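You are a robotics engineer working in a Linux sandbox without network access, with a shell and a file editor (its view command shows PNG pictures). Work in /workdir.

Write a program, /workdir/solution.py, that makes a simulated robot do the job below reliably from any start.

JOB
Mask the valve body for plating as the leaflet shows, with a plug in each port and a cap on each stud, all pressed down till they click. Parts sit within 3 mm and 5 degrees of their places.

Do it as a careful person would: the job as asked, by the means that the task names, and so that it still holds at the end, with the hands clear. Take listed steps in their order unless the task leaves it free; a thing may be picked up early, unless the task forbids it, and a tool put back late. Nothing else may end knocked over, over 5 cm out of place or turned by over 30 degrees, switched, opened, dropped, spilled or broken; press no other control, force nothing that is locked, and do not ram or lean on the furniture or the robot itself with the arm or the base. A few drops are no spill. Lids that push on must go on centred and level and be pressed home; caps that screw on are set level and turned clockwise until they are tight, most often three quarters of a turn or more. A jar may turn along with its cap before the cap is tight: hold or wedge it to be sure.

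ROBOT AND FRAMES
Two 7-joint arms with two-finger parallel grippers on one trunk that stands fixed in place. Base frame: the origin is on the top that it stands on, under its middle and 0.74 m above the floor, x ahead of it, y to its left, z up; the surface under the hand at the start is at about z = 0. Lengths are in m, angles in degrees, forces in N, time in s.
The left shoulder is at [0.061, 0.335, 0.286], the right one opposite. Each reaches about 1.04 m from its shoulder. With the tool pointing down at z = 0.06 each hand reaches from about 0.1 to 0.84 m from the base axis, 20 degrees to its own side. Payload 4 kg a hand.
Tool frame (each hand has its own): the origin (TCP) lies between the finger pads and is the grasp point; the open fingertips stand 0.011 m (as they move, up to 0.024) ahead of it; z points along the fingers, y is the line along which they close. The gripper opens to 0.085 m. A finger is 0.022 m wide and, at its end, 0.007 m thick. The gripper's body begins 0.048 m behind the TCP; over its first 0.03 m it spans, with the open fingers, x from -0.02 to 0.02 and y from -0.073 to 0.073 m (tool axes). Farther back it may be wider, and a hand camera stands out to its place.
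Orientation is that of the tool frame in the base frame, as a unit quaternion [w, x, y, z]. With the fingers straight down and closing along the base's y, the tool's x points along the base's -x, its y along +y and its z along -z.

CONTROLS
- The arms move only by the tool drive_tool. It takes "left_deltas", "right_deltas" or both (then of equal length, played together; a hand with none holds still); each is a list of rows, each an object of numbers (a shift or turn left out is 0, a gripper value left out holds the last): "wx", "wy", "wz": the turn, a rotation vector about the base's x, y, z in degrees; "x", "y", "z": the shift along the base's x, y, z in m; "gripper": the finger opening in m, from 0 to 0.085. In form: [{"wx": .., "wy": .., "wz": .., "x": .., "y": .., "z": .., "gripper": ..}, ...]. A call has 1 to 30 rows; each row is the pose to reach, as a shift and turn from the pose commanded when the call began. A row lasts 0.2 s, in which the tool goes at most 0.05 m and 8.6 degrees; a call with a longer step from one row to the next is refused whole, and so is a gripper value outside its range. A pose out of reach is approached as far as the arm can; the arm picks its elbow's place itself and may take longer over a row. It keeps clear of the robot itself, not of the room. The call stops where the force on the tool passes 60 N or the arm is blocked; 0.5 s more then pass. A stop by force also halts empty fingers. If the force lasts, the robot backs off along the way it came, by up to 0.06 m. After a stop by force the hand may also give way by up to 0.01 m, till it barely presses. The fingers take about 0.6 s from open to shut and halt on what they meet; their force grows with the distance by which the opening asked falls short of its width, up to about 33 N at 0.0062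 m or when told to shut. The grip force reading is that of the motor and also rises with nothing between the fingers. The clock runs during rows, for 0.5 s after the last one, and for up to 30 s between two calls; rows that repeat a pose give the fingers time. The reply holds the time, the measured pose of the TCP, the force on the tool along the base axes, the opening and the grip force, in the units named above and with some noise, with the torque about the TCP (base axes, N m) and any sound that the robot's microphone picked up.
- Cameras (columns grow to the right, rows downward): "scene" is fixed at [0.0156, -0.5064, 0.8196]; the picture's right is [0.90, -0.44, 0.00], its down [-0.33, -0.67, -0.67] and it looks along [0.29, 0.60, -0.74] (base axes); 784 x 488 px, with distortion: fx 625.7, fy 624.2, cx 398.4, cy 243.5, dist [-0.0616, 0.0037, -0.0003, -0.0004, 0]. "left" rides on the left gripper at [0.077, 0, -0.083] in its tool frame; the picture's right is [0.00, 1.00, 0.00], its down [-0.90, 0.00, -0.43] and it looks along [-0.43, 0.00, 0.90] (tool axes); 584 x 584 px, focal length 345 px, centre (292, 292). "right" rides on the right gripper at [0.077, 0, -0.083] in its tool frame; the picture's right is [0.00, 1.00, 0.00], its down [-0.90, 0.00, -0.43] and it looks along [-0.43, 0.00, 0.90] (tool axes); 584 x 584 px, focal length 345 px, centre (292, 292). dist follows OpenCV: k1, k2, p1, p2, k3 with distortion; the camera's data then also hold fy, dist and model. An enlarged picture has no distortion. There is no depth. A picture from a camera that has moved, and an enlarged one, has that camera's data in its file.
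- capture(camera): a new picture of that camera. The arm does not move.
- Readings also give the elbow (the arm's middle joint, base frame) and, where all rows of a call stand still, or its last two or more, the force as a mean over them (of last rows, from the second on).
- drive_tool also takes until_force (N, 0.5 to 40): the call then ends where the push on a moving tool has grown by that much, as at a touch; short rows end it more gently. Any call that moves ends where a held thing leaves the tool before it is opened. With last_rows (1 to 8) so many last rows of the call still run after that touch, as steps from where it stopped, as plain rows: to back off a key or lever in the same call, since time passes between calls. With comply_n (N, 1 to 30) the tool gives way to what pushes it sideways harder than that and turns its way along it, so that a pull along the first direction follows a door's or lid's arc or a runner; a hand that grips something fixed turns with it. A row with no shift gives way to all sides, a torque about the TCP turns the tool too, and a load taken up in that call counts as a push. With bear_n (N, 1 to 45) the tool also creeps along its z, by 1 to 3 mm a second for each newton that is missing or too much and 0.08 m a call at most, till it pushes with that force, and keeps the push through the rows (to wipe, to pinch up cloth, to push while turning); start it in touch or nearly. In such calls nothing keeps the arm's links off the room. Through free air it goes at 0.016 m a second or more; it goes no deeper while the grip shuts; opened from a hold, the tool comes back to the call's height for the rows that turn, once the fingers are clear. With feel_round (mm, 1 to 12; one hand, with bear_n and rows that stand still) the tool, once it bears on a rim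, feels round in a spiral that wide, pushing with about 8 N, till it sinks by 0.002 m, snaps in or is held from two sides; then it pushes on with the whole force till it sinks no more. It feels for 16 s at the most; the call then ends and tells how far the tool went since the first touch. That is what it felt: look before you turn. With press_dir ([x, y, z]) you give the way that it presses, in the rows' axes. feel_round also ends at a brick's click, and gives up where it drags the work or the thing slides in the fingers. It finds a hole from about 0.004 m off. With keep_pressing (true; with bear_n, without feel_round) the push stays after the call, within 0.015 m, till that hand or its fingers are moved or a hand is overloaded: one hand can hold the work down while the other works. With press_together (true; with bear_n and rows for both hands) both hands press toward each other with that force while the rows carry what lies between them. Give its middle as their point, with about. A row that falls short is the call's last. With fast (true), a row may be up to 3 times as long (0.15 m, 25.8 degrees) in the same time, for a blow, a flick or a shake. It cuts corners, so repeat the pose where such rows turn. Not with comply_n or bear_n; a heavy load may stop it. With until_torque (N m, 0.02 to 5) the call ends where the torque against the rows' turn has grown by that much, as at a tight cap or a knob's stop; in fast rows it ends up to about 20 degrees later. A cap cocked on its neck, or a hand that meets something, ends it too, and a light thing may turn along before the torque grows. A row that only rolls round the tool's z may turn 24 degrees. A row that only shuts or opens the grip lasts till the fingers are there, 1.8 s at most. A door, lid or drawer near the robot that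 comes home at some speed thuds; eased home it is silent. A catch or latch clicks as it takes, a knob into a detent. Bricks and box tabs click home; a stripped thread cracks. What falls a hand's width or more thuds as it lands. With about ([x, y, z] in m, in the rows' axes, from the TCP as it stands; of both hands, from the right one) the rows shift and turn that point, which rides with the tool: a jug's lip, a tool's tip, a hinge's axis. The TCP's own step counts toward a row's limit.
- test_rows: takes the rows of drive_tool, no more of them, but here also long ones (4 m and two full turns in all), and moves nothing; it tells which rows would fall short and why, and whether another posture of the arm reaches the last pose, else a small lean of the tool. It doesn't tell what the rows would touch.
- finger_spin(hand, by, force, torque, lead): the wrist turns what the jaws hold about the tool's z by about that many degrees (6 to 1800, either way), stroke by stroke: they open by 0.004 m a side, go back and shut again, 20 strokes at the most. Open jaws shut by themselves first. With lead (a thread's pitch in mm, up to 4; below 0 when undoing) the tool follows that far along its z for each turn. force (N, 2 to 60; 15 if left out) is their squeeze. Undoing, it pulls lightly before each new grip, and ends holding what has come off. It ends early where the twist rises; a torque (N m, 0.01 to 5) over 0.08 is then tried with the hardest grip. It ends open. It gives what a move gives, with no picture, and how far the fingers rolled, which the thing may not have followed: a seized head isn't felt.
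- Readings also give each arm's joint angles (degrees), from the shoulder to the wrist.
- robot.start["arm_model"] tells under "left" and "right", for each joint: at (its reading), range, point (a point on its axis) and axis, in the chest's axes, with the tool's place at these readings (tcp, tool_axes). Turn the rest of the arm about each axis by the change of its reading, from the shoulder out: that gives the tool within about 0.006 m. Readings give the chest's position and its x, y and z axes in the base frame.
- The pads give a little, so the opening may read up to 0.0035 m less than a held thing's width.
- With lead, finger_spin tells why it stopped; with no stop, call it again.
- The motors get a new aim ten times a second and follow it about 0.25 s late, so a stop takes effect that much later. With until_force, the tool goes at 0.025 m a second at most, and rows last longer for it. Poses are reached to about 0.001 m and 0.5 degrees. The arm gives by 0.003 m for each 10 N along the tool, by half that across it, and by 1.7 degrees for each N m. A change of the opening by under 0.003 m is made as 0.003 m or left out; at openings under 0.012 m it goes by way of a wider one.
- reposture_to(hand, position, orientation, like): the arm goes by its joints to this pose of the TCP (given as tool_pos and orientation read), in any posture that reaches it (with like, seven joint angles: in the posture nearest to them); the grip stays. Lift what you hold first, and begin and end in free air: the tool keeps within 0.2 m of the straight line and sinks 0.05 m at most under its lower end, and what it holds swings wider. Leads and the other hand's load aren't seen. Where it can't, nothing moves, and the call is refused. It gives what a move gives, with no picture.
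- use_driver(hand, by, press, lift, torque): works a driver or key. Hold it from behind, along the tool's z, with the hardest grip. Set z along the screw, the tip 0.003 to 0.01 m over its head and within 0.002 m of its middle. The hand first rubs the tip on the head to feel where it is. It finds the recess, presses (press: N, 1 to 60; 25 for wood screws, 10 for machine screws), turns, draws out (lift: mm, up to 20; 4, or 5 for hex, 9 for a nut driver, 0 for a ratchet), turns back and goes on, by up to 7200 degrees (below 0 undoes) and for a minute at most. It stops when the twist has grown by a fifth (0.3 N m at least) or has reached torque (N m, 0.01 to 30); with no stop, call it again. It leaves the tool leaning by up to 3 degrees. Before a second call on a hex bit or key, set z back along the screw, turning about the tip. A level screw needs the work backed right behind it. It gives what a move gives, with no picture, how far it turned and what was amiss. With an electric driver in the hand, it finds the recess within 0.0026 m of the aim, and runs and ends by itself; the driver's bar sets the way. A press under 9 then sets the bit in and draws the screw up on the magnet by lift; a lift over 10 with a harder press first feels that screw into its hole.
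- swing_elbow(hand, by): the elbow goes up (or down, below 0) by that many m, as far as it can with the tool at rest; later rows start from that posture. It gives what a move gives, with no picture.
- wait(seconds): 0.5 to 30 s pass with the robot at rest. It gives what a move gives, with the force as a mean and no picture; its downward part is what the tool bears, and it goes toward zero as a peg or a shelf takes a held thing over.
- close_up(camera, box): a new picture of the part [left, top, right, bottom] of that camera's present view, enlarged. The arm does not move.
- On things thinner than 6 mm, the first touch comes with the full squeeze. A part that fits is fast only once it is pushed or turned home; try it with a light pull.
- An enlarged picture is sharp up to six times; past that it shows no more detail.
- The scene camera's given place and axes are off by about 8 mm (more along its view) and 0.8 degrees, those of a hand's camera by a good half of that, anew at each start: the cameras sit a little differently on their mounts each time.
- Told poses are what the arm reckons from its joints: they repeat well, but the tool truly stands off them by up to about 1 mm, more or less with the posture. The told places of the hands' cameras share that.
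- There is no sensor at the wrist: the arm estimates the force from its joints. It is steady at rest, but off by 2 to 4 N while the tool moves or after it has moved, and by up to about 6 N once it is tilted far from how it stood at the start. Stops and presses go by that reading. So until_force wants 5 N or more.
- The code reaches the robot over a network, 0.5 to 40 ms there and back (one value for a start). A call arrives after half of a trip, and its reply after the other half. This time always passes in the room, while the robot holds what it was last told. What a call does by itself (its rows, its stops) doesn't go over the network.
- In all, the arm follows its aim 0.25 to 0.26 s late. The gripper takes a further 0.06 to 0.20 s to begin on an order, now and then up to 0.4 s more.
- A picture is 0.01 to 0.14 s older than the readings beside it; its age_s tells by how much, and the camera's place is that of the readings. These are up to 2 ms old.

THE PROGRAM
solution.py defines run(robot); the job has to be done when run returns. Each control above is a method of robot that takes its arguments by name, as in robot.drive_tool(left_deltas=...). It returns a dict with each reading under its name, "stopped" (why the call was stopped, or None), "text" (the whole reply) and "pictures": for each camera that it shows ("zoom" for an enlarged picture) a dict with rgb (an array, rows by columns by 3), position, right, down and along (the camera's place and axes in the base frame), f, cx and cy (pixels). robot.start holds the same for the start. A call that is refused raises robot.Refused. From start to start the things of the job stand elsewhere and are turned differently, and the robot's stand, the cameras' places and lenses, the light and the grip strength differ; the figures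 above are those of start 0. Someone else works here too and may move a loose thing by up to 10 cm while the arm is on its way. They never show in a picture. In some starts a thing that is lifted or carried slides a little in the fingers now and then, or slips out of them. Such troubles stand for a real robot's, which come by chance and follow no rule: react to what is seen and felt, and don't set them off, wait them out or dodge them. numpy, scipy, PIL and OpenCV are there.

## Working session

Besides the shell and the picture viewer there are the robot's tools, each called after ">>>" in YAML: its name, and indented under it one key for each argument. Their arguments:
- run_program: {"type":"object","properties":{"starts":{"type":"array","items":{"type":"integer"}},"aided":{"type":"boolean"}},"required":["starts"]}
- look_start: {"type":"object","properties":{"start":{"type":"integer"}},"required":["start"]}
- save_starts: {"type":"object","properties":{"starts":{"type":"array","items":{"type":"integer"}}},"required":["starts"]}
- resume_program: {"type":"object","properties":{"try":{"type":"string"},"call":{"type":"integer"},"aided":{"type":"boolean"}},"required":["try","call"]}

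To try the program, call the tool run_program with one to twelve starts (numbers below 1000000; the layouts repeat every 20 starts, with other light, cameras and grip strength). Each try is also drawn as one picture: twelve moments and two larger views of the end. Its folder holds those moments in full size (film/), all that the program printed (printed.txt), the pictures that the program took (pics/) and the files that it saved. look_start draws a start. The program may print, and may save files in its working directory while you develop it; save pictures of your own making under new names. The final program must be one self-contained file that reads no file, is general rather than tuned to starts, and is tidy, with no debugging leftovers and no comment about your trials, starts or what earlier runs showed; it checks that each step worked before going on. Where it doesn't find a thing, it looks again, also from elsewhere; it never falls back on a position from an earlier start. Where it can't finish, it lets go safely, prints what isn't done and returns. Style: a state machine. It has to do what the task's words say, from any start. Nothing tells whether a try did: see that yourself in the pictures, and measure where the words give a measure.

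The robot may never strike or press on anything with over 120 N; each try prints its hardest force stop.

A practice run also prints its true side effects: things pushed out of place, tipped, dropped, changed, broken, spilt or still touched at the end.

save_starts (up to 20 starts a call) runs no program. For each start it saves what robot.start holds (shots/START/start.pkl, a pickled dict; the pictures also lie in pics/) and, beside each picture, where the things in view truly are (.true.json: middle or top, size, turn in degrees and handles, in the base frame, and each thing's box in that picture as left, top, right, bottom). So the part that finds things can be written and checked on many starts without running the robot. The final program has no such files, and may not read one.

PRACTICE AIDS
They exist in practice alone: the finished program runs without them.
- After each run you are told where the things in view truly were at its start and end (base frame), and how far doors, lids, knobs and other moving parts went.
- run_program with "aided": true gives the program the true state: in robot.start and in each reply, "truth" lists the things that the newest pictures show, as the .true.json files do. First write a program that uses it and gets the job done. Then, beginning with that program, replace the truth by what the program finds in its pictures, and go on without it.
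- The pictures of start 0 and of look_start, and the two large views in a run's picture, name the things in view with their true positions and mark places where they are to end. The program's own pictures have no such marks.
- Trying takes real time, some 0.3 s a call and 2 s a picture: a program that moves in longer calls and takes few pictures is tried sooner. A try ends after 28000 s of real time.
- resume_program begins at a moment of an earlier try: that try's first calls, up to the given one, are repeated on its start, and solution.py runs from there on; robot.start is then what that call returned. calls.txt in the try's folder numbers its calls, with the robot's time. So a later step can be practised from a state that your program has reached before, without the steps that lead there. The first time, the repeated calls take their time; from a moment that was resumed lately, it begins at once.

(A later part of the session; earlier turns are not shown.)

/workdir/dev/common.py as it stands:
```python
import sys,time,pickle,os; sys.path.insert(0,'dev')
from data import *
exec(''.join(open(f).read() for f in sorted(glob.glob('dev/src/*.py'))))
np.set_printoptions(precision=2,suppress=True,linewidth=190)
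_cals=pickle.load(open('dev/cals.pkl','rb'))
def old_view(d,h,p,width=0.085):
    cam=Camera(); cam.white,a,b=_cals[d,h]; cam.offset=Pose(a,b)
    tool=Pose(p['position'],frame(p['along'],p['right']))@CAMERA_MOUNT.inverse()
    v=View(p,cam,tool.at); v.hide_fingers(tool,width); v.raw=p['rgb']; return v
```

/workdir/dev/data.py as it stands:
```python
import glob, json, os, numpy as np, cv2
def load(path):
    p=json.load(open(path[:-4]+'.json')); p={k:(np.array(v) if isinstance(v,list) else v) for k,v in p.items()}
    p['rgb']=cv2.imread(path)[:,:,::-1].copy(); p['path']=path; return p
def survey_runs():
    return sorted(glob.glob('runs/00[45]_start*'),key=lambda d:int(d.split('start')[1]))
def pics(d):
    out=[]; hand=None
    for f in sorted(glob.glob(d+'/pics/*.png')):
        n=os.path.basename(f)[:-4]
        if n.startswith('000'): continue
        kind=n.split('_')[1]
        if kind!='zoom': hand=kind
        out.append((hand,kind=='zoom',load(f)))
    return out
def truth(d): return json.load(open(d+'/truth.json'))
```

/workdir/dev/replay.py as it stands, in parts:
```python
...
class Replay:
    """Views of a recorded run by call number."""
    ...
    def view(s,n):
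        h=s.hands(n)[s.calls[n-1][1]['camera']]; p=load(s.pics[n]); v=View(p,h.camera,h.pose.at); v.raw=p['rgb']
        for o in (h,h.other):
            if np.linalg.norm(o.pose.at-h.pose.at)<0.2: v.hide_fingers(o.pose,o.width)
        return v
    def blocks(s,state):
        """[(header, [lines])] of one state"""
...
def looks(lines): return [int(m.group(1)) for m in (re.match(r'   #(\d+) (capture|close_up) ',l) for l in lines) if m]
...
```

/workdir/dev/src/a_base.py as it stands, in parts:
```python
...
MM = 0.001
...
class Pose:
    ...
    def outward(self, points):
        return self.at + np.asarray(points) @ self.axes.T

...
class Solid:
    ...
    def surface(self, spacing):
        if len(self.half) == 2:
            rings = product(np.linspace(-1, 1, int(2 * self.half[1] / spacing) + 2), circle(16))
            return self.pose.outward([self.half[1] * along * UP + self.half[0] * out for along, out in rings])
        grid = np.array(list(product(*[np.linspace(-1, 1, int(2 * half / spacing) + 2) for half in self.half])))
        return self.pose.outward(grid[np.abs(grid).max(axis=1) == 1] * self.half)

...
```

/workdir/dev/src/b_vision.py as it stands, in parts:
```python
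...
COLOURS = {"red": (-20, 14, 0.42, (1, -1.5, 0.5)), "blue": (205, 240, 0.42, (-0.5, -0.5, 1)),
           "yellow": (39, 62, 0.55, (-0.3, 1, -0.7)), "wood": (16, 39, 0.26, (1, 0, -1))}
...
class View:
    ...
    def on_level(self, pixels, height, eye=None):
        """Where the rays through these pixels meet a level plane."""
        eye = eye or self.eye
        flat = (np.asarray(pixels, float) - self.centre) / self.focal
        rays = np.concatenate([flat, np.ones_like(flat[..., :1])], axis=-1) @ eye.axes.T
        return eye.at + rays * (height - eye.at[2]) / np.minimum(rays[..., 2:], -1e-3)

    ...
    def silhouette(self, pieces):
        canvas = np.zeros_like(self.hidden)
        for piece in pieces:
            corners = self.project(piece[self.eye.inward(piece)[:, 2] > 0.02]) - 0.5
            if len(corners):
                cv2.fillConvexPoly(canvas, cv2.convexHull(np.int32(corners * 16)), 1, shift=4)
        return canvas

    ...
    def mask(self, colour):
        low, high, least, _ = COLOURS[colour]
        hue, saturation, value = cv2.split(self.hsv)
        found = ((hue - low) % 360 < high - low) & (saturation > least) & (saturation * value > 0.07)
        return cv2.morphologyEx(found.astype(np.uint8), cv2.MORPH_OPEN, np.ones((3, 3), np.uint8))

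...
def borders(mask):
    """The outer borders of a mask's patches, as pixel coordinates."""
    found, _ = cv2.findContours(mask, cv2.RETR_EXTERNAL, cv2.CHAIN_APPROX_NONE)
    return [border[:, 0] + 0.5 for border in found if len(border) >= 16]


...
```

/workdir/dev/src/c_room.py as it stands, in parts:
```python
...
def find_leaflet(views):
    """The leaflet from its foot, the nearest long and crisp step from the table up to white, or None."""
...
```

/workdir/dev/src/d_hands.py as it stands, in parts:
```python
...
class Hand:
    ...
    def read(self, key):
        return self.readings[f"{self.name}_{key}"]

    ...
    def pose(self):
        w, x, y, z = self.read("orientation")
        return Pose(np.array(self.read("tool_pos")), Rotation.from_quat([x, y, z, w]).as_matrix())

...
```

```bash
cd /workdir && cat dev/harness.py dev/inject.py dev/replay.py dev/ev.sh dev/ed.py; ls runs runs/* | head -80
```

```text
# ================= development harness =================
import pickle, time
np.set_printoptions(precision=2, suppress=True, linewidth=200)
_log = None; _depth = 0
def P(*a): print(*a, file=_log, flush=True)
class Spy:
    def __init__(s, robot): s.r, s.start, s.Refused, s.calls, s.n = robot, robot.start, robot.Refused, [], 0
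    def __getattr__(s, name):
        f = getattr(s.r, name)
        def call(**k):
            s.n += 1
            if s.n > 1700 or time.time() - T0 > 4800: raise RuntimeError('harness cap')
            try: reply = f(**k)
            except s.Refused as e:
                s.calls.append((name, k, str(e))); P('   #%d REFUSED' % s.n, name, e); raise
            slim = {a: b for a, b in reply.items() if a != 'pictures'}
            slim['pictures'] = {c: {a: b for a, b in p.items() if a != 'rgb'} for c, p in (reply.get('pictures') or {}).items()}
            s.calls.append((name, k, slim))
            text = reply['text']
            odd = [l[:110] for l in text.split('\n') if l and not l.startswith(('left_', 'right_', 't:', 'chest', 'left joints', 'right joints', 'stopped in'))]
            if name in ('drive_tool', 'reposture_to'):
                h = k.get('hand') or [a for a in k if a.endswith('_deltas')][0].split('_')[0]
                opts = {a: b for a, b in k.items() if a in ('until_force', 'bear_n', 'feel_round')}
                P('   #%d %s %s t%.0f' % (s.n, name[:5], h[0], reply['t']), np.array(reply[h + '_tool_pos']) * 1e3, 'F', reply[h + '_force'], 'w%.1f' % (reply[h + '_gripper_width'] * 1e3), opts or '', (reply['stopped'] or '')[:75], odd or '', 'q', np.int32(reply[h + '_joint angles']) if name[0] == 'r' else '')
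            elif name == 'test_rows' and 'every row is in reach' not in text: P('   #%d TEST' % s.n, text[:500])
            elif name != 'test_rows': P('   #%d %s %s' % (s.n, name, k['camera']))
            return reply
        return call
def _wrap(owner, name, show):
    f = owner[name] if isinstance(owner, dict) else getattr(owner, name)
    def g(*a, **k):
        global _depth
        t = time.process_time(); quiet = name == 'faces_right_way'; _depth += quiet; r = f(*a, **k); _depth -= quiet
        if not _depth: P('  ', name, show(r, *a), '(%.1fs)' % (time.process_time() - t))
        return r
    if isinstance(owner, dict): owner[name] = g
    else: setattr(owner, name, g)
def _pose(p): return 'None' if p is None else '%s yaw %.1f' % (p.at * 1e3, bearing(p.axes[:, 0]))
def _part(p): return '%s m%.2f mid %s axis %s low %.1f' % (p.kind.name, p.match, p.middle * 1e3, p.axis, p.lowest * 1e3)
def _grasp(g, part, *a):
    if g is None: return 'None'
    h = part.moved(g.tool.inverse()); return '%s cost %.1f w%.0f open%.0f lean %.0f mid %s axis %s' % (g.hand.name, g.cost, g.width * 1e3, g.opening * 1e3, angle_between(g.tool.axes[:, 2], -UP), h.middle * 1e3, h.axis)
def instrument():
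    G = globals()
    _wrap(G, 'search_valve', lambda r, *a: _pose(r))
    _wrap(G, 'fit_valve', lambda r, *a: '%s %s' % (_pose(r[0]), r[1]))
    _wrap(G, 'calibrate', lambda r, c, s: '%s err %.2f off %s' % (_pose(r[0]), r[1] * 1e3, c.offset.at * 1e3))
    _wrap(G, 'fit_part', lambda r, g, *a: '%s d %s' % (_part(r), (r.middle - g.middle) * 1e3))
    _wrap(G, 'find_part', lambda r, *a: _part(r))
    _wrap(G, 'best_grasp', _grasp)
    _wrap(G, 'find_leaflet', lambda r, *a: r and '%s half %s' % (r.pose.outward(r.half * [-1, 0, -1]), r.half))
    _wrap(G, 'covered', lambda r, v, p, s: (s, r and round(float(r), 2)))
    _wrap(G, 'faces_right_way', lambda r, *a: r)
    _wrap(Job, 'measure_held', lambda r, j, *a: 'HELD front %s axis %s m%.2f' % (j.held.pose.at * 1e3, j.held.axis, j.held.match))
    def state(name):
        f = getattr(Job, name)
        def g(job):
            P('==', name.upper(), 'site', len(job.room.filled), job.hand.name, 'call', job.hands[0].robot.n, 'real %.0f' % (time.time() - T0))
            try: r = f(job)
            except Setback as e: P('!! SETBACK', name, e); raise
            if name == 'survey': P('   spots', [(s.kind.name, np.round(s.place[:2], 3).tolist()) for s in job.spots])
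            if name == 'align' and job.seat is not None: P('   seat', _pose(job.seat))
            return r
        setattr(Job, name, g)
    for s in State:
        if s is not State.END: state(s.name.lower())
T0 = time.time()
def run(robot):
    global _log
    _log = open('log.txt', 'w'); instrument(); spy = Spy(robot)
    job = Job(spy)
    try: job.run()
    except Exception:
        import traceback; P(traceback.format_exc()); print(traceback.format_exc()[-600:])
    finally:
        pickle.dump(({a: b for a, b in robot.start.items() if a != 'pictures'}, spy.calls), open('calls.pkl', 'wb'))
        pickle.dump({h.name: (h.camera.white, h.camera.offset.at, h.camera.offset.axes) for h in job.hands}, open('cams.pkl', 'wb'))
        if job.room.valve is not None: P('VALVE', _pose(job.room.valve), 'filled', job.room.filled)
        P('real %.0f cpu %.0f' % (time.time() - T0, time.process_time()))

# ================= fault injection (development only) =================
_rng = np.random.default_rng()
_left = {'drop': 4, 'valve': 3}
_job = []
_init = Job.__init__
def _init2(job, robot): _init(job, robot); _job.append(job)
Job.__init__ = _init2
_travel = Hand.travel
def _travel2(hand, goal):
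    job = _job[0]
    if job.held is not None and hand is job.hand and hand.holds and _left['drop'] and _rng.random() < 0.22:
        _left['drop'] -= 1
        poses = hand.path([goal], 0.03, 30); mid = poses[_rng.integers(len(poses))]
        if _travel(hand, mid):
            P('** INJECT drop at', _pose(hand.pose))
            hand.grip(hand.width + 0.008); hand.grip(0)
            raise Setback('injected: the held thing left the tool')
    return _travel(hand, goal)
Hand.travel = _travel2
def _shift(job, most):
    v = job.room.valve
    for _ in range(50):
        d = heading(_rng.uniform(0, 360)) * _rng.uniform(0.01, most)
        new = Pose(v.at + d, turn(_rng.uniform(-40, 40) * UP) @ v.axes)
        if 0.17 < new.at[0] < 0.33 and abs(new.at[1]) < 0.2: break
    else: return None
    _left['valve'] -= 1; P('** INJECT valve belief', _pose(v), '->', _pose(new)); job.room.valve = new
    return new @ v.inverse()
_align, _press = Job.align, Job.press
def _align2(job):
    if _left['valve'] and _rng.random() < 0.15: _shift(job, 0.1)
    return _align(job)
def _press2(job):
    if _left['valve'] and _rng.random() < 0.2:
        by = _shift(job, 0.06)
        if by is not None:
            job.seat = by @ job.seat; job.hand.go(job.seat.raised(SAFE_TIP_HEIGHT - VALVE_TOP + job.kind.sunk))
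    return _press(job)
Job.align, Job.press = _align2, _press2
_left['flip'] = 1; _flip = [False]
_faces, _inspect = faces_right_way, Job.inspect
def faces_right_way(cap, views): return _faces(cap, views) != _flip[0]
def _inspect2(job):
    _flip[0] = bool(job.spot.kind is CAP and _left['flip'] and _rng.random() < 0.5)
    if _flip[0]: _left['flip'] -= 1; P('** INJECT flip')
    return _inspect(job)
Job.inspect = _inspect2
exec(open('dev/common.py').read())
from pics import picmap
class Replay:
    """Views of a recorded run by call number."""
    def __init__(s,run,fresh=False):
        s.run=run; s.start,s.calls=pickle.load(open(run+'/calls.pkl','rb')); s.pics=picmap(run); s.log=open(run+'/log.txt').read().split('\n')
        s.cams={}
        for n,(w,a,b) in pickle.load(open(run+'/cams.pkl','rb')).items():
            c=s.cams[n]=Camera(); c.white=w
            if not fresh: c.offset=Pose(a,b)
    def hands(s,n):
        r=dict(s.start)
        for name,k,reply in s.calls[:n]:
            if name in('drive_tool','reposture_to') and isinstance(reply,dict): r.update(reply)
        L,R=[Hand(None,x,r) for x in SIDES]; L.other,R.other=R,L
        for h in (L,R): h.camera=s.cams[h.name]
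        return {'left':L,'right':R}
    def view(s,n):
        h=s.hands(n)[s.calls[n-1][1]['camera']]; p=load(s.pics[n]); v=View(p,h.camera,h.pose.at); v.raw=p['rgb']
        for o in (h,h.other):
            if np.linalg.norm(o.pose.at-h.pose.at)<0.2: v.hide_fingers(o.pose,o.width)
        return v
    def blocks(s,state):
        """[(header, [lines])] of one state"""
        out=[];cur=None
        for l in s.log:
            if l.startswith('=='):
                cur=[] if l.split()[1]==state else None
                if cur is not None: out.append((l,cur))
            elif cur is not None: cur.append(l)
        return out
import re
def looks(lines): return [int(m.group(1)) for m in (re.match(r'   #(\d+) (capture|close_up) ',l) for l in lines) if m]
def nums(l): return [float(x) for x in re.findall(r'-?\d+\.\d*',l)]
grep -n "INJECT\|SETBACK\|^== SURVEY\|^== TAMP\|^== PUT_DOWN\|REFUSED\|Traceback\|passed\|blocked" $1/log.txt | cut -c1-190
def sub(f,a,b,n=1):
    p='dev/src/'+f; s=open(p).read(); assert s.count(a)==n,(f,a,s.count(a))
    open(p,'w').write(s.replace(a,b))
def between(f,a,b,new):
    p='dev/src/'+f; s=open(p).read(); i=s.index(a); j=s.index(b,i) if b else len(s)
    open(p,'w').write(s[:i]+new+s[j:])
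runs:
002_start0
003_start0
004_start13
004_start17
005_start0
005_start1
005_start11
005_start12
005_start14
005_start18
005_start19
005_start2
005_start6
005_start7
005_start8
005_start9
006_start0
007_start0
008_start0
009_start0
010_start0
010_start1
011_start22
011_start23
011_start24
011_start25
011_start26
011_start27
011_start28
011_start29
011_start33
011_start37
011_start38
011_start39
012_start27
013_start0
013_start1
013_start10
013_start11
013_start12
013_start14
013_start15
013_start16
014_start10
014_start13
014_start16
014_start17
014_start3
014_start4
014_start5
014_start9

runs/002_start0:
calls.txt
film
film.png
pics
printed.txt
solution.py
x_blue.pkl
x_blue.png
x_blue_z.pkl
x_blue_z.png
x_board.pkl
x_board.png
x_cap.pkl
x_cap.png
x_cap_z.pkl
x_cap_z.png
x_leaf.pkl
x_leaf.png
x_leaf_a.pkl
x_leaf_a.png
x_leaf_b.pkl
x_leaf_b.png
x_red.pkl
x_red.png
x_red_z.pkl
x_red_z.png
```

```bash
cd /workdir && cat dev/common.py dev/pics.py dev/mont.py; ls shots/0 shots/0/pics; python3 dev/mont.py /tmp/scenes.png 3 520 shots/9/pics/*scene.png shots/17/pics/*scene.png shots/3/pics/*scene.png shots/5/pics/*scene.png shots/12/pics/*scene.png shots/16/pics/*scene.png; grep -n "capture" runs/014_start9/log.txt | head -6
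```

```text
import sys,time,pickle,os; sys.path.insert(0,'dev')
from data import *
exec(''.join(open(f).read() for f in sorted(glob.glob('dev/src/*.py'))))
np.set_printoptions(precision=2,suppress=True,linewidth=190)
_cals=pickle.load(open('dev/cals.pkl','rb'))
def old_view(d,h,p,width=0.085):
    cam=Camera(); cam.white,a,b=_cals[d,h]; cam.offset=Pose(a,b)
    tool=Pose(p['position'],frame(p['along'],p['right']))@CAMERA_MOUNT.inverse()
    v=View(p,cam,tool.at); v.hide_fingers(tool,width); v.raw=p['rgb']; return v
"""map harness call number -> picture file"""
import re,glob,sys
def picmap(run):
    ns=[int(m.group(1)) for m in (re.match(r'   #(\d+) (capture|close_up) ',l) for l in open(run+'/log.txt')) if m]
    fs=sorted(glob.glob(run+'/pics/*.png'),key=lambda f:int(f.split('/')[-1].split('_')[0]))
    fs=[f for f in fs if not f.split('/')[-1].startswith('000_')]
    return dict(zip(ns,fs))
if __name__=='__main__':
    m=picmap(sys.argv[1]); print(' '.join(m[int(a)] for a in sys.argv[2:]))
import sys,cv2,numpy as np
out,cols,size=sys.argv[1],int(sys.argv[2]),int(sys.argv[3]); ims=[]
for f in sys.argv[4:]:
    im=cv2.imread(f); s=size/max(im.shape[:2]); im=cv2.resize(im,None,fx=s,fy=s,interpolation=cv2.INTER_AREA)
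    c=np.zeros((size,size,3),np.uint8); c[:im.shape[0],:im.shape[1]]=im[:size,:size]
    cv2.putText(c,f.split('/')[-1][:-4],(4,14),0,0.5,(0,255,0),1); ims.append(c)
while len(ims)%cols: ims.append(ims[0]*0)
cv2.imwrite(out,np.vstack([np.hstack(ims[i:i+cols]) for i in range(0,len(ims),cols)]))
shots/0:
pics
start.pkl

shots/0/pics:
000_left.json
000_left.png
000_left.true.json
000_right.json
000_right.png
000_right.true.json
000_scene.json
000_scene.png
000_scene.true.json
13:   #11 capture left
15:   #13 capture left
23:   #21 capture right
25:   #23 capture right
92:   #47 capture left
168:   #98 capture left
```

View /tmp/scenes.png

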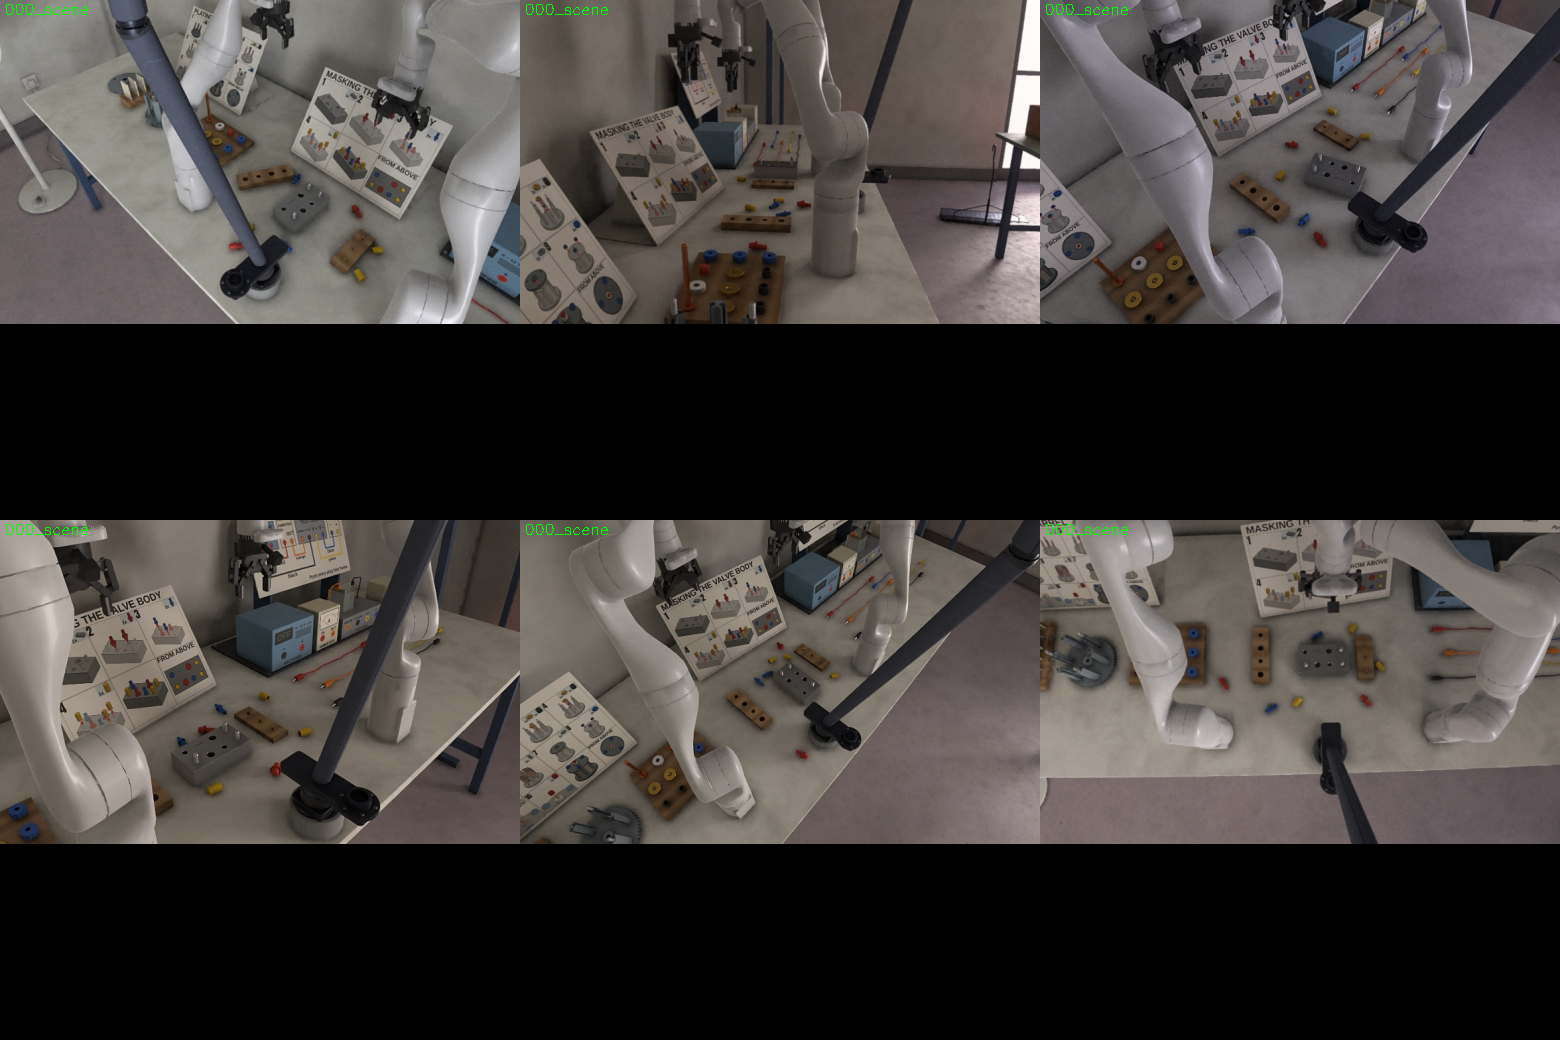

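```bash
cd /workdir && cat > dev/t_rect.py <<'EOF'
exec(open('dev/replay.py').read())
import glob
files=[]
for run in sorted(glob.glob('runs/011_*')+glob.glob('runs/014_*'))[:20]:
    r=Replay(run); ns=looks(r.blocks('SURVEY')[0][1])
    files.append(r.pics[ns[2]])
print(' '.join(files))
EOF
python3 dev/mont.py /tmp/m.png 5 310 $(python3 dev/t_rect.py)
```

```text
(no output)
```

View /tmp/m.png

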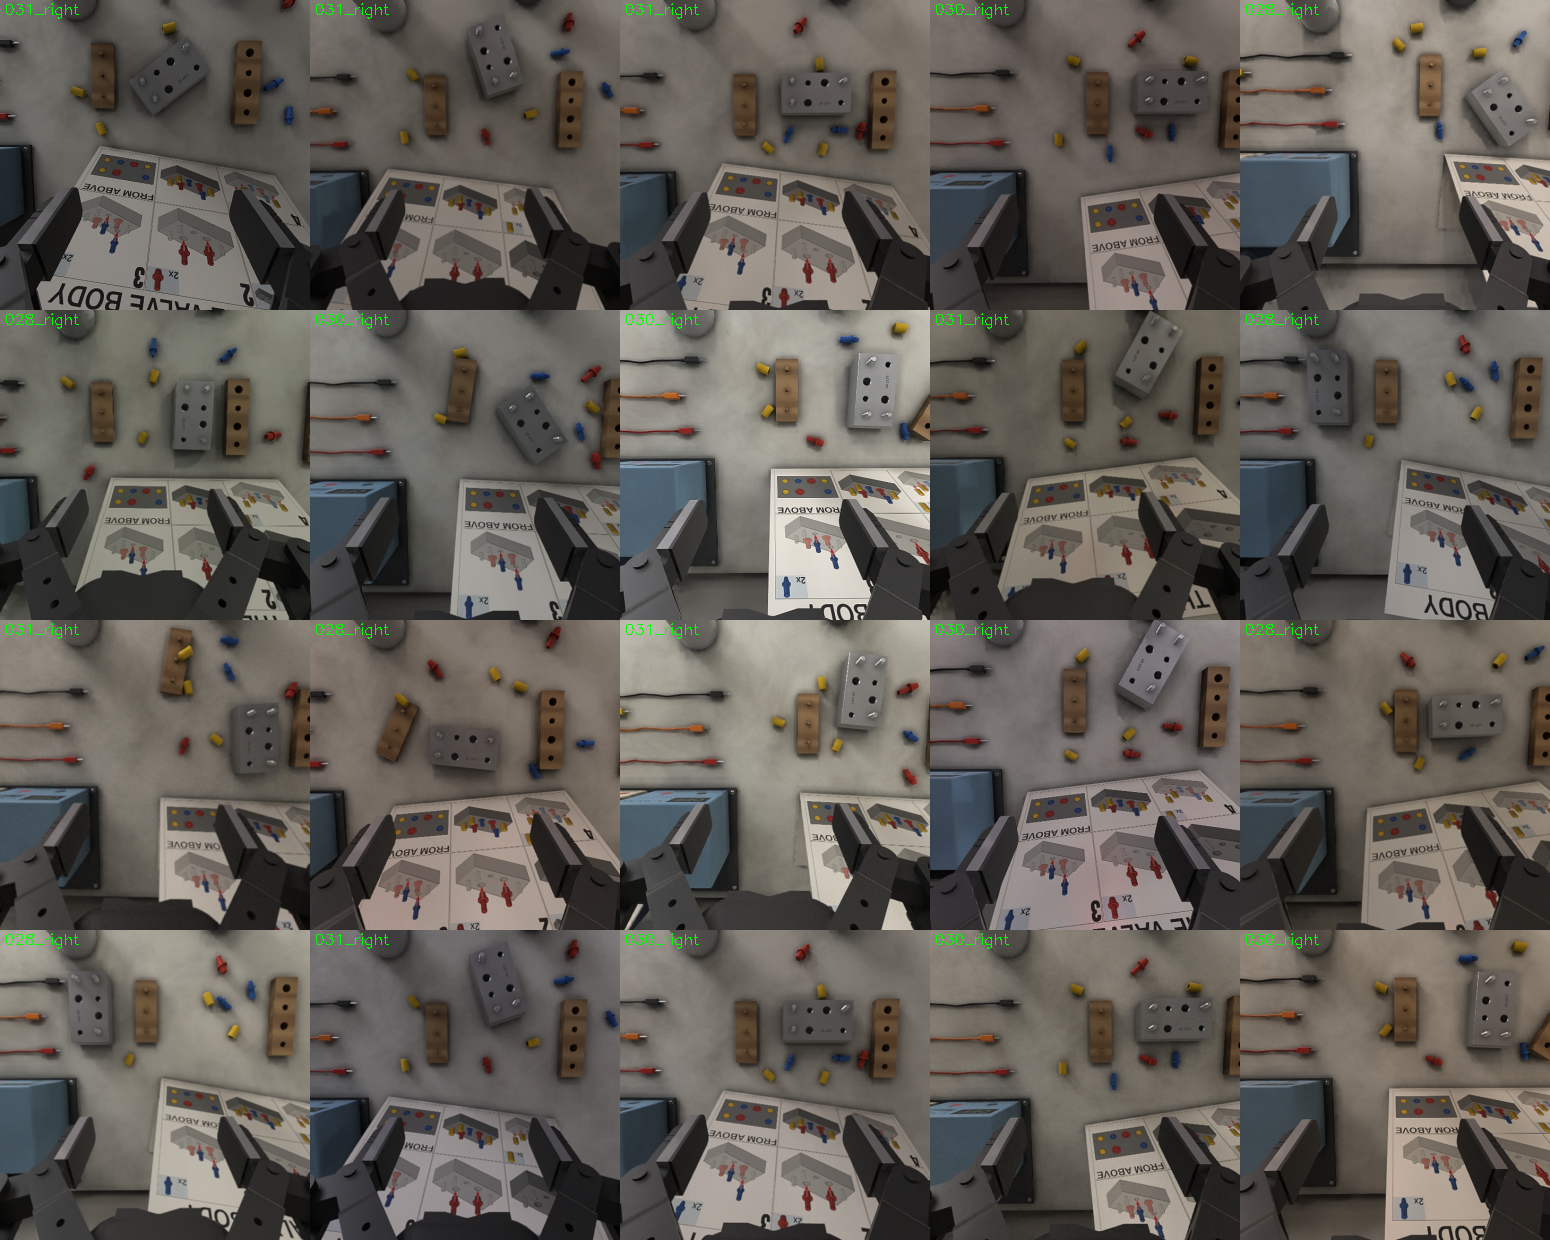

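```bash
cd /workdir && cat > dev/t_rect.py <<'EOF'
exec(open('dev/replay.py').read())
import glob
COLOURS['steel']=(185,225,0.2,None)
for run in sorted(glob.glob('runs/011_*')+glob.glob('runs/013_*')+glob.glob('runs/014_*')):
    r=Replay(run,fresh=True); ns=looks(r.blocks('SURVEY')[0][1]); views=[r.view(n) for n in ns]
    lf=find_leaflet(views); foot=lf.pose.outward(lf.half*[-1,0,-1])
    out=[]
    for i,v in enumerate(views):
        v.hidden|=v.silhouette([lf.surface(0.05)])
        for b in borders(v.mask('steel')*(v.hidden==0)):
            p=v.on_level(b,0.0); a=cv2.contourArea(np.float32(p[:,:2]/MM))**.5
            if a>25: out.append('v%d a%.0f x%.3f y%.3f'%(i,a,p[:,0].min(),p[:,1].max()))
    print(run[5:],'foot',foot[:2],'hw %.2f'%lf.half[1],' | '.join(out))
EOF
python3 dev/t_rect.py
```

```text
011_start22 foot [ 0.42 -0.07] hw 0.23 v0 a27 x0.297 y0.276 | v0 a25 x0.287 y0.156 | v0 a27 x0.229 y0.275 | v0 a25 x0.223 y0.126 | v0 a27 x0.161 y0.275 | v1 a28 x0.319 y0.271 | v1 a26 x0.297 y0.154 | v1 a27 x0.252 y0.271 | v1 a26 x0.235 y0.123 | v1 a27 x0.185 y0.272 | v1 a73 x-0.182 y-0.050 | v2 a98 x0.379 y-0.479 | v2 a28 x0.285 y0.186 | v2 a26 x0.219 y0.156 | v3 a27 x0.237 y0.157
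011_start23 foot [ 0.46 -0.14] hw 0.22 v0 a28 x0.351 y0.334 | v0 a27 x0.284 y0.334 | v0 a27 x0.216 y0.334 | v1 a30 x0.368 y0.332 | v1 a29 x0.302 y0.331 | v1 a28 x0.236 y0.331 | v1 a47 x-0.152 y-0.051 | v2 a119 x0.444 y-0.415 | v3 a25 x0.150 y0.097
011_start24 foot [ 0.45 -0.07] hw 0.22 v0 a26 x0.354 y0.334 | v0 a26 x0.331 y-0.108 | v0 a25 x0.288 y0.335 | v0 a26 x0.220 y0.334 | v1 a28 x0.369 y0.333 | v1 a27 x0.304 y0.333 | v1 a27 x0.238 y0.332 | v2 a116 x0.449 y-0.423
011_start25 foot [0.47 0.04] hw 0.22 v0 a27 x0.350 y0.439 | v0 a27 x0.283 y0.438 | v0 a27 x0.217 y0.439 | v2 a137 x0.446 y-0.323 | v3 a52 x0.457 y-0.322
011_start26 foot [0.4  0.18] hw 0.22 v0 a26 x0.302 y0.484 | v0 a26 x0.237 y0.485 | v0 a26 x0.172 y0.486 | v1 a28 x0.246 y0.483 | v1 a27 x0.182 y0.483 | v2 a194 x0.398 y-0.263 | v3 a86 x0.401 y-0.263 | v3 a25 x0.113 y0.153
011_start27 foot [ 0.44 -0.05] hw 0.22 v0 a26 x0.359 y0.278 | v0 a26 x0.291 y0.279 | v0 a26 x0.225 y0.280 | v0 a26 x0.108 y-0.142 | v1 a29 x0.373 y0.274 | v1 a28 x0.309 y0.275 | v1 a27 x0.241 y0.275 | v1 a25 x0.113 y-0.144 | v1 a30 x-0.093 y-0.044 | v1 a33 x-0.171 y-0.112 | v2 a96 x0.435 y-0.469 | v3 a74 x-0.128 y0.077
011_start28 foot [0.44 0.05] hw 0.22 v0 a27 x0.346 y0.433 | v0 a27 x0.280 y0.432 | v0 a27 x0.216 y0.432 | v2 a140 x0.440 y-0.319 | v3 a59 x0.448 y-0.318 | v3 a25 x0.191 y0.055
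011_start29 foot [0.41 0.05] hw 0.22 v0 a27 x0.301 y0.434 | v0 a27 x0.235 y0.435 | v0 a28 x0.169 y0.434 | v1 a28 x0.182 y0.433 | v1 a27 x-0.092 y-0.066 | v2 a173 x0.390 y-0.321 | v2 a25 x0.300 y0.175 | v2 a26 x0.100 y0.043 | v3 a86 x0.399 y-0.319 | v3 a25 x0.107 y0.047
011_start33 foot [ 0.41 -0.08] hw 0.22 v0 a27 x0.303 y0.392 | v0 a26 x0.237 y0.391 | v0 a26 x0.170 y0.392 | v1 a33 x-0.149 y-0.046 | v2 a162 x0.389 y-0.371 | v3 a29 x0.391 y-0.370
011_start37 foot [0.42 0.07] hw 0.22 v0 a26 x0.297 y0.385 | v0 a26 x0.230 y0.385 | v0 a27 x0.164 y0.386 | v2 a160 x0.392 y-0.372 | v3 a55 x0.403 y-0.373 | v3 a25 x0.166 y0.095
011_start38 foot [0.47 0.04] hw 0.24 v0 a28 x0.361 y0.448 | v0 a28 x0.293 y0.447 | v0 a28 x0.226 y0.448 | v2 a147 x0.430 y-0.315 | v2 a25 x0.079 y0.044 | v3 a42 x0.431 y-0.318
011_start39 foot [ 0.46 -0.11] hw 0.22 v0 a25 x0.349 y0.280 | v0 a25 x0.283 y0.281 | v0 a26 x0.216 y0.281 | v1 a28 x0.362 y0.278 | v1 a25 x0.312 y0.160 | v1 a27 x0.296 y0.278 | v1 a26 x0.231 y0.278 | v2 a85 x0.447 y-0.479
013_start0 foot [ 0.48 -0.09] hw 0.22 v0 a26 x0.354 y0.333 | v0 a26 x0.288 y0.333 | v0 a26 x0.221 y0.332 | v1 a29 x0.367 y0.331 | v1 a28 x0.301 y0.331 | v1 a28 x0.236 y0.331 | v1 a44 x-0.160 y-0.044 | v2 a111 x0.445 y-0.431 | v3 a27 x0.414 y-0.045
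013_start1 foot [ 0.47 -0.08] hw 0.22 v0 a27 x0.354 y0.385 | v0 a26 x0.286 y0.386 | v0 a26 x0.220 y0.385 | v1 a29 x0.370 y0.384 | v2 a133 x0.437 y-0.362
013_start10 foot [0.46 0.12] hw 0.22 v0 a28 x0.359 y0.490 | v0 a27 x0.293 y0.490 | v0 a28 x0.226 y0.490 | v1 a29 x0.239 y0.488 | v2 a178 x0.438 y-0.266
013_start11 foot [ 0.47 -0.06] hw 0.22 v0 a27 x0.348 y0.333 | v0 a27 x0.279 y0.333 | v0 a27 x0.210 y0.333 | v1 a29 x0.365 y0.329 | v1 a26 x0.329 y0.218 | v1 a29 x0.298 y0.330 | v1 a25 x0.250 y0.204 | v1 a28 x0.234 y0.330 | v1 a37 x-0.098 y-0.055 | v1 a41 x-0.170 y-0.093 | v2 a115 x0.444 y-0.426
013_start12 foot [ 0.43 -0.06] hw 0.22 v0 a26 x0.299 y0.330 | v0 a25 x0.232 y0.330 | v0 a26 x0.166 y0.331 | v1 a27 x0.309 y0.326 | v1 a26 x0.245 y0.327 | v1 a26 x0.179 y0.328 | v2 a143 x0.389 y-0.420
013_start14 foot [ 0.49 -0.1 ] hw 0.22 v0 a25 x0.407 y-0.159 | v0 a27 x0.352 y0.339 | v0 a26 x0.286 y0.339 | v0 a26 x0.220 y0.338 | v1 a29 x0.369 y0.339 | v1 a28 x0.303 y0.339 | v1 a25 x0.258 y0.200 | v1 a26 x0.237 y0.334 | v2 a116 x0.443 y-0.429 | v2 a25 x0.254 y0.200 | v3 a25 x0.414 y-0.162
013_start15 foot [ 0.49 -0.04] hw 0.22 v0 a28 x0.351 y0.342 | v0 a26 x0.307 y-0.139 | v0 a27 x0.282 y0.342 | v0 a27 x0.215 y0.341 | v1 a30 x0.371 y0.341 | v1 a29 x0.304 y0.341 | v1 a26 x0.238 y0.336 | v1 a29 x-0.138 y-0.079 | v2 a121 x0.442 y-0.416 | v2 a27 x0.274 y0.214
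013_start16 foot [ 0.45 -0.01] hw 0.22 v0 a27 x0.354 y0.448 | v0 a27 x0.286 y0.448 | v0 a28 x0.220 y0.447 | v2 a137 x0.442 y-0.324 | v3 a58 x0.454 y-0.321
014_start10 foot [0.46 0.12] hw 0.22 v0 a27 x0.359 y0.489 | v0 a27 x0.292 y0.490 | v0 a28 x0.227 y0.490 | v1 a29 x0.240 y0.488 | v2 a179 x0.438 y-0.266
014_start13 foot [ 0.42 -0.08] hw 0.22 v0 a26 x0.300 y0.388 | v0 a26 x0.232 y0.388 | v0 a26 x0.166 y0.389 | v2 a156 x0.391 y-0.377 | v3 a54 x0.405 y-0.376
014_start16 foot [ 0.45 -0.  ] hw 0.22 v0 a27 x0.354 y0.449 | v0 a27 x0.287 y0.449 | v0 a27 x0.220 y0.447 | v2 a137 x0.443 y-0.324 | v3 a57 x0.453 y-0.321
014_start17 foot [0.43 0.07] hw 0.22 v0 a26 x0.308 y0.390 | v0 a27 x0.241 y0.390 | v0 a27 x0.175 y0.390 | v2 a163 x0.387 y-0.367
014_start3 foot [ 0.46 -0.13] hw 0.22 v0 a26 x0.355 y0.332 | v0 a25 x0.291 y0.333 | v0 a26 x0.224 y0.333 | v1 a28 x0.365 y0.330 | v1 a27 x0.302 y0.330 | v1 a27 x0.236 y0.331 | v2 a123 x0.437 y-0.414
014_start4 foot [ 0.45 -0.06] hw 0.22 v0 a27 x0.349 y0.335 | v0 a25 x0.326 y-0.113 | v0 a27 x0.281 y0.335 | v0 a27 x0.213 y0.336 | v1 a30 x0.366 y0.334 | v1 a28 x0.301 y0.334 | v1 a27 x0.235 y0.333 | v2 a121 x0.435 y-0.419
014_start5 foot [0.47 0.04] hw 0.22 v0 a27 x0.346 y0.436 | v0 a27 x0.279 y0.436 | v0 a27 x0.213 y0.436 | v2 a140 x0.440 y-0.310 | v3 a50 x0.445 y-0.308
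014_start9 foot [0.41 0.05] hw 0.22 v0 a28 x0.304 y0.434 | v0 a28 x0.237 y0.435 | v0 a28 x0.169 y0.436 | v0 a26 x0.100 y0.031 | v1 a29 x0.188 y0.431 | v2 a169 x0.389 y-0.328 | v2 a26 x0.096 y0.042 | v3 a83 x0.400 y-0.326 | v3 a26 x0.106 y0.046
```

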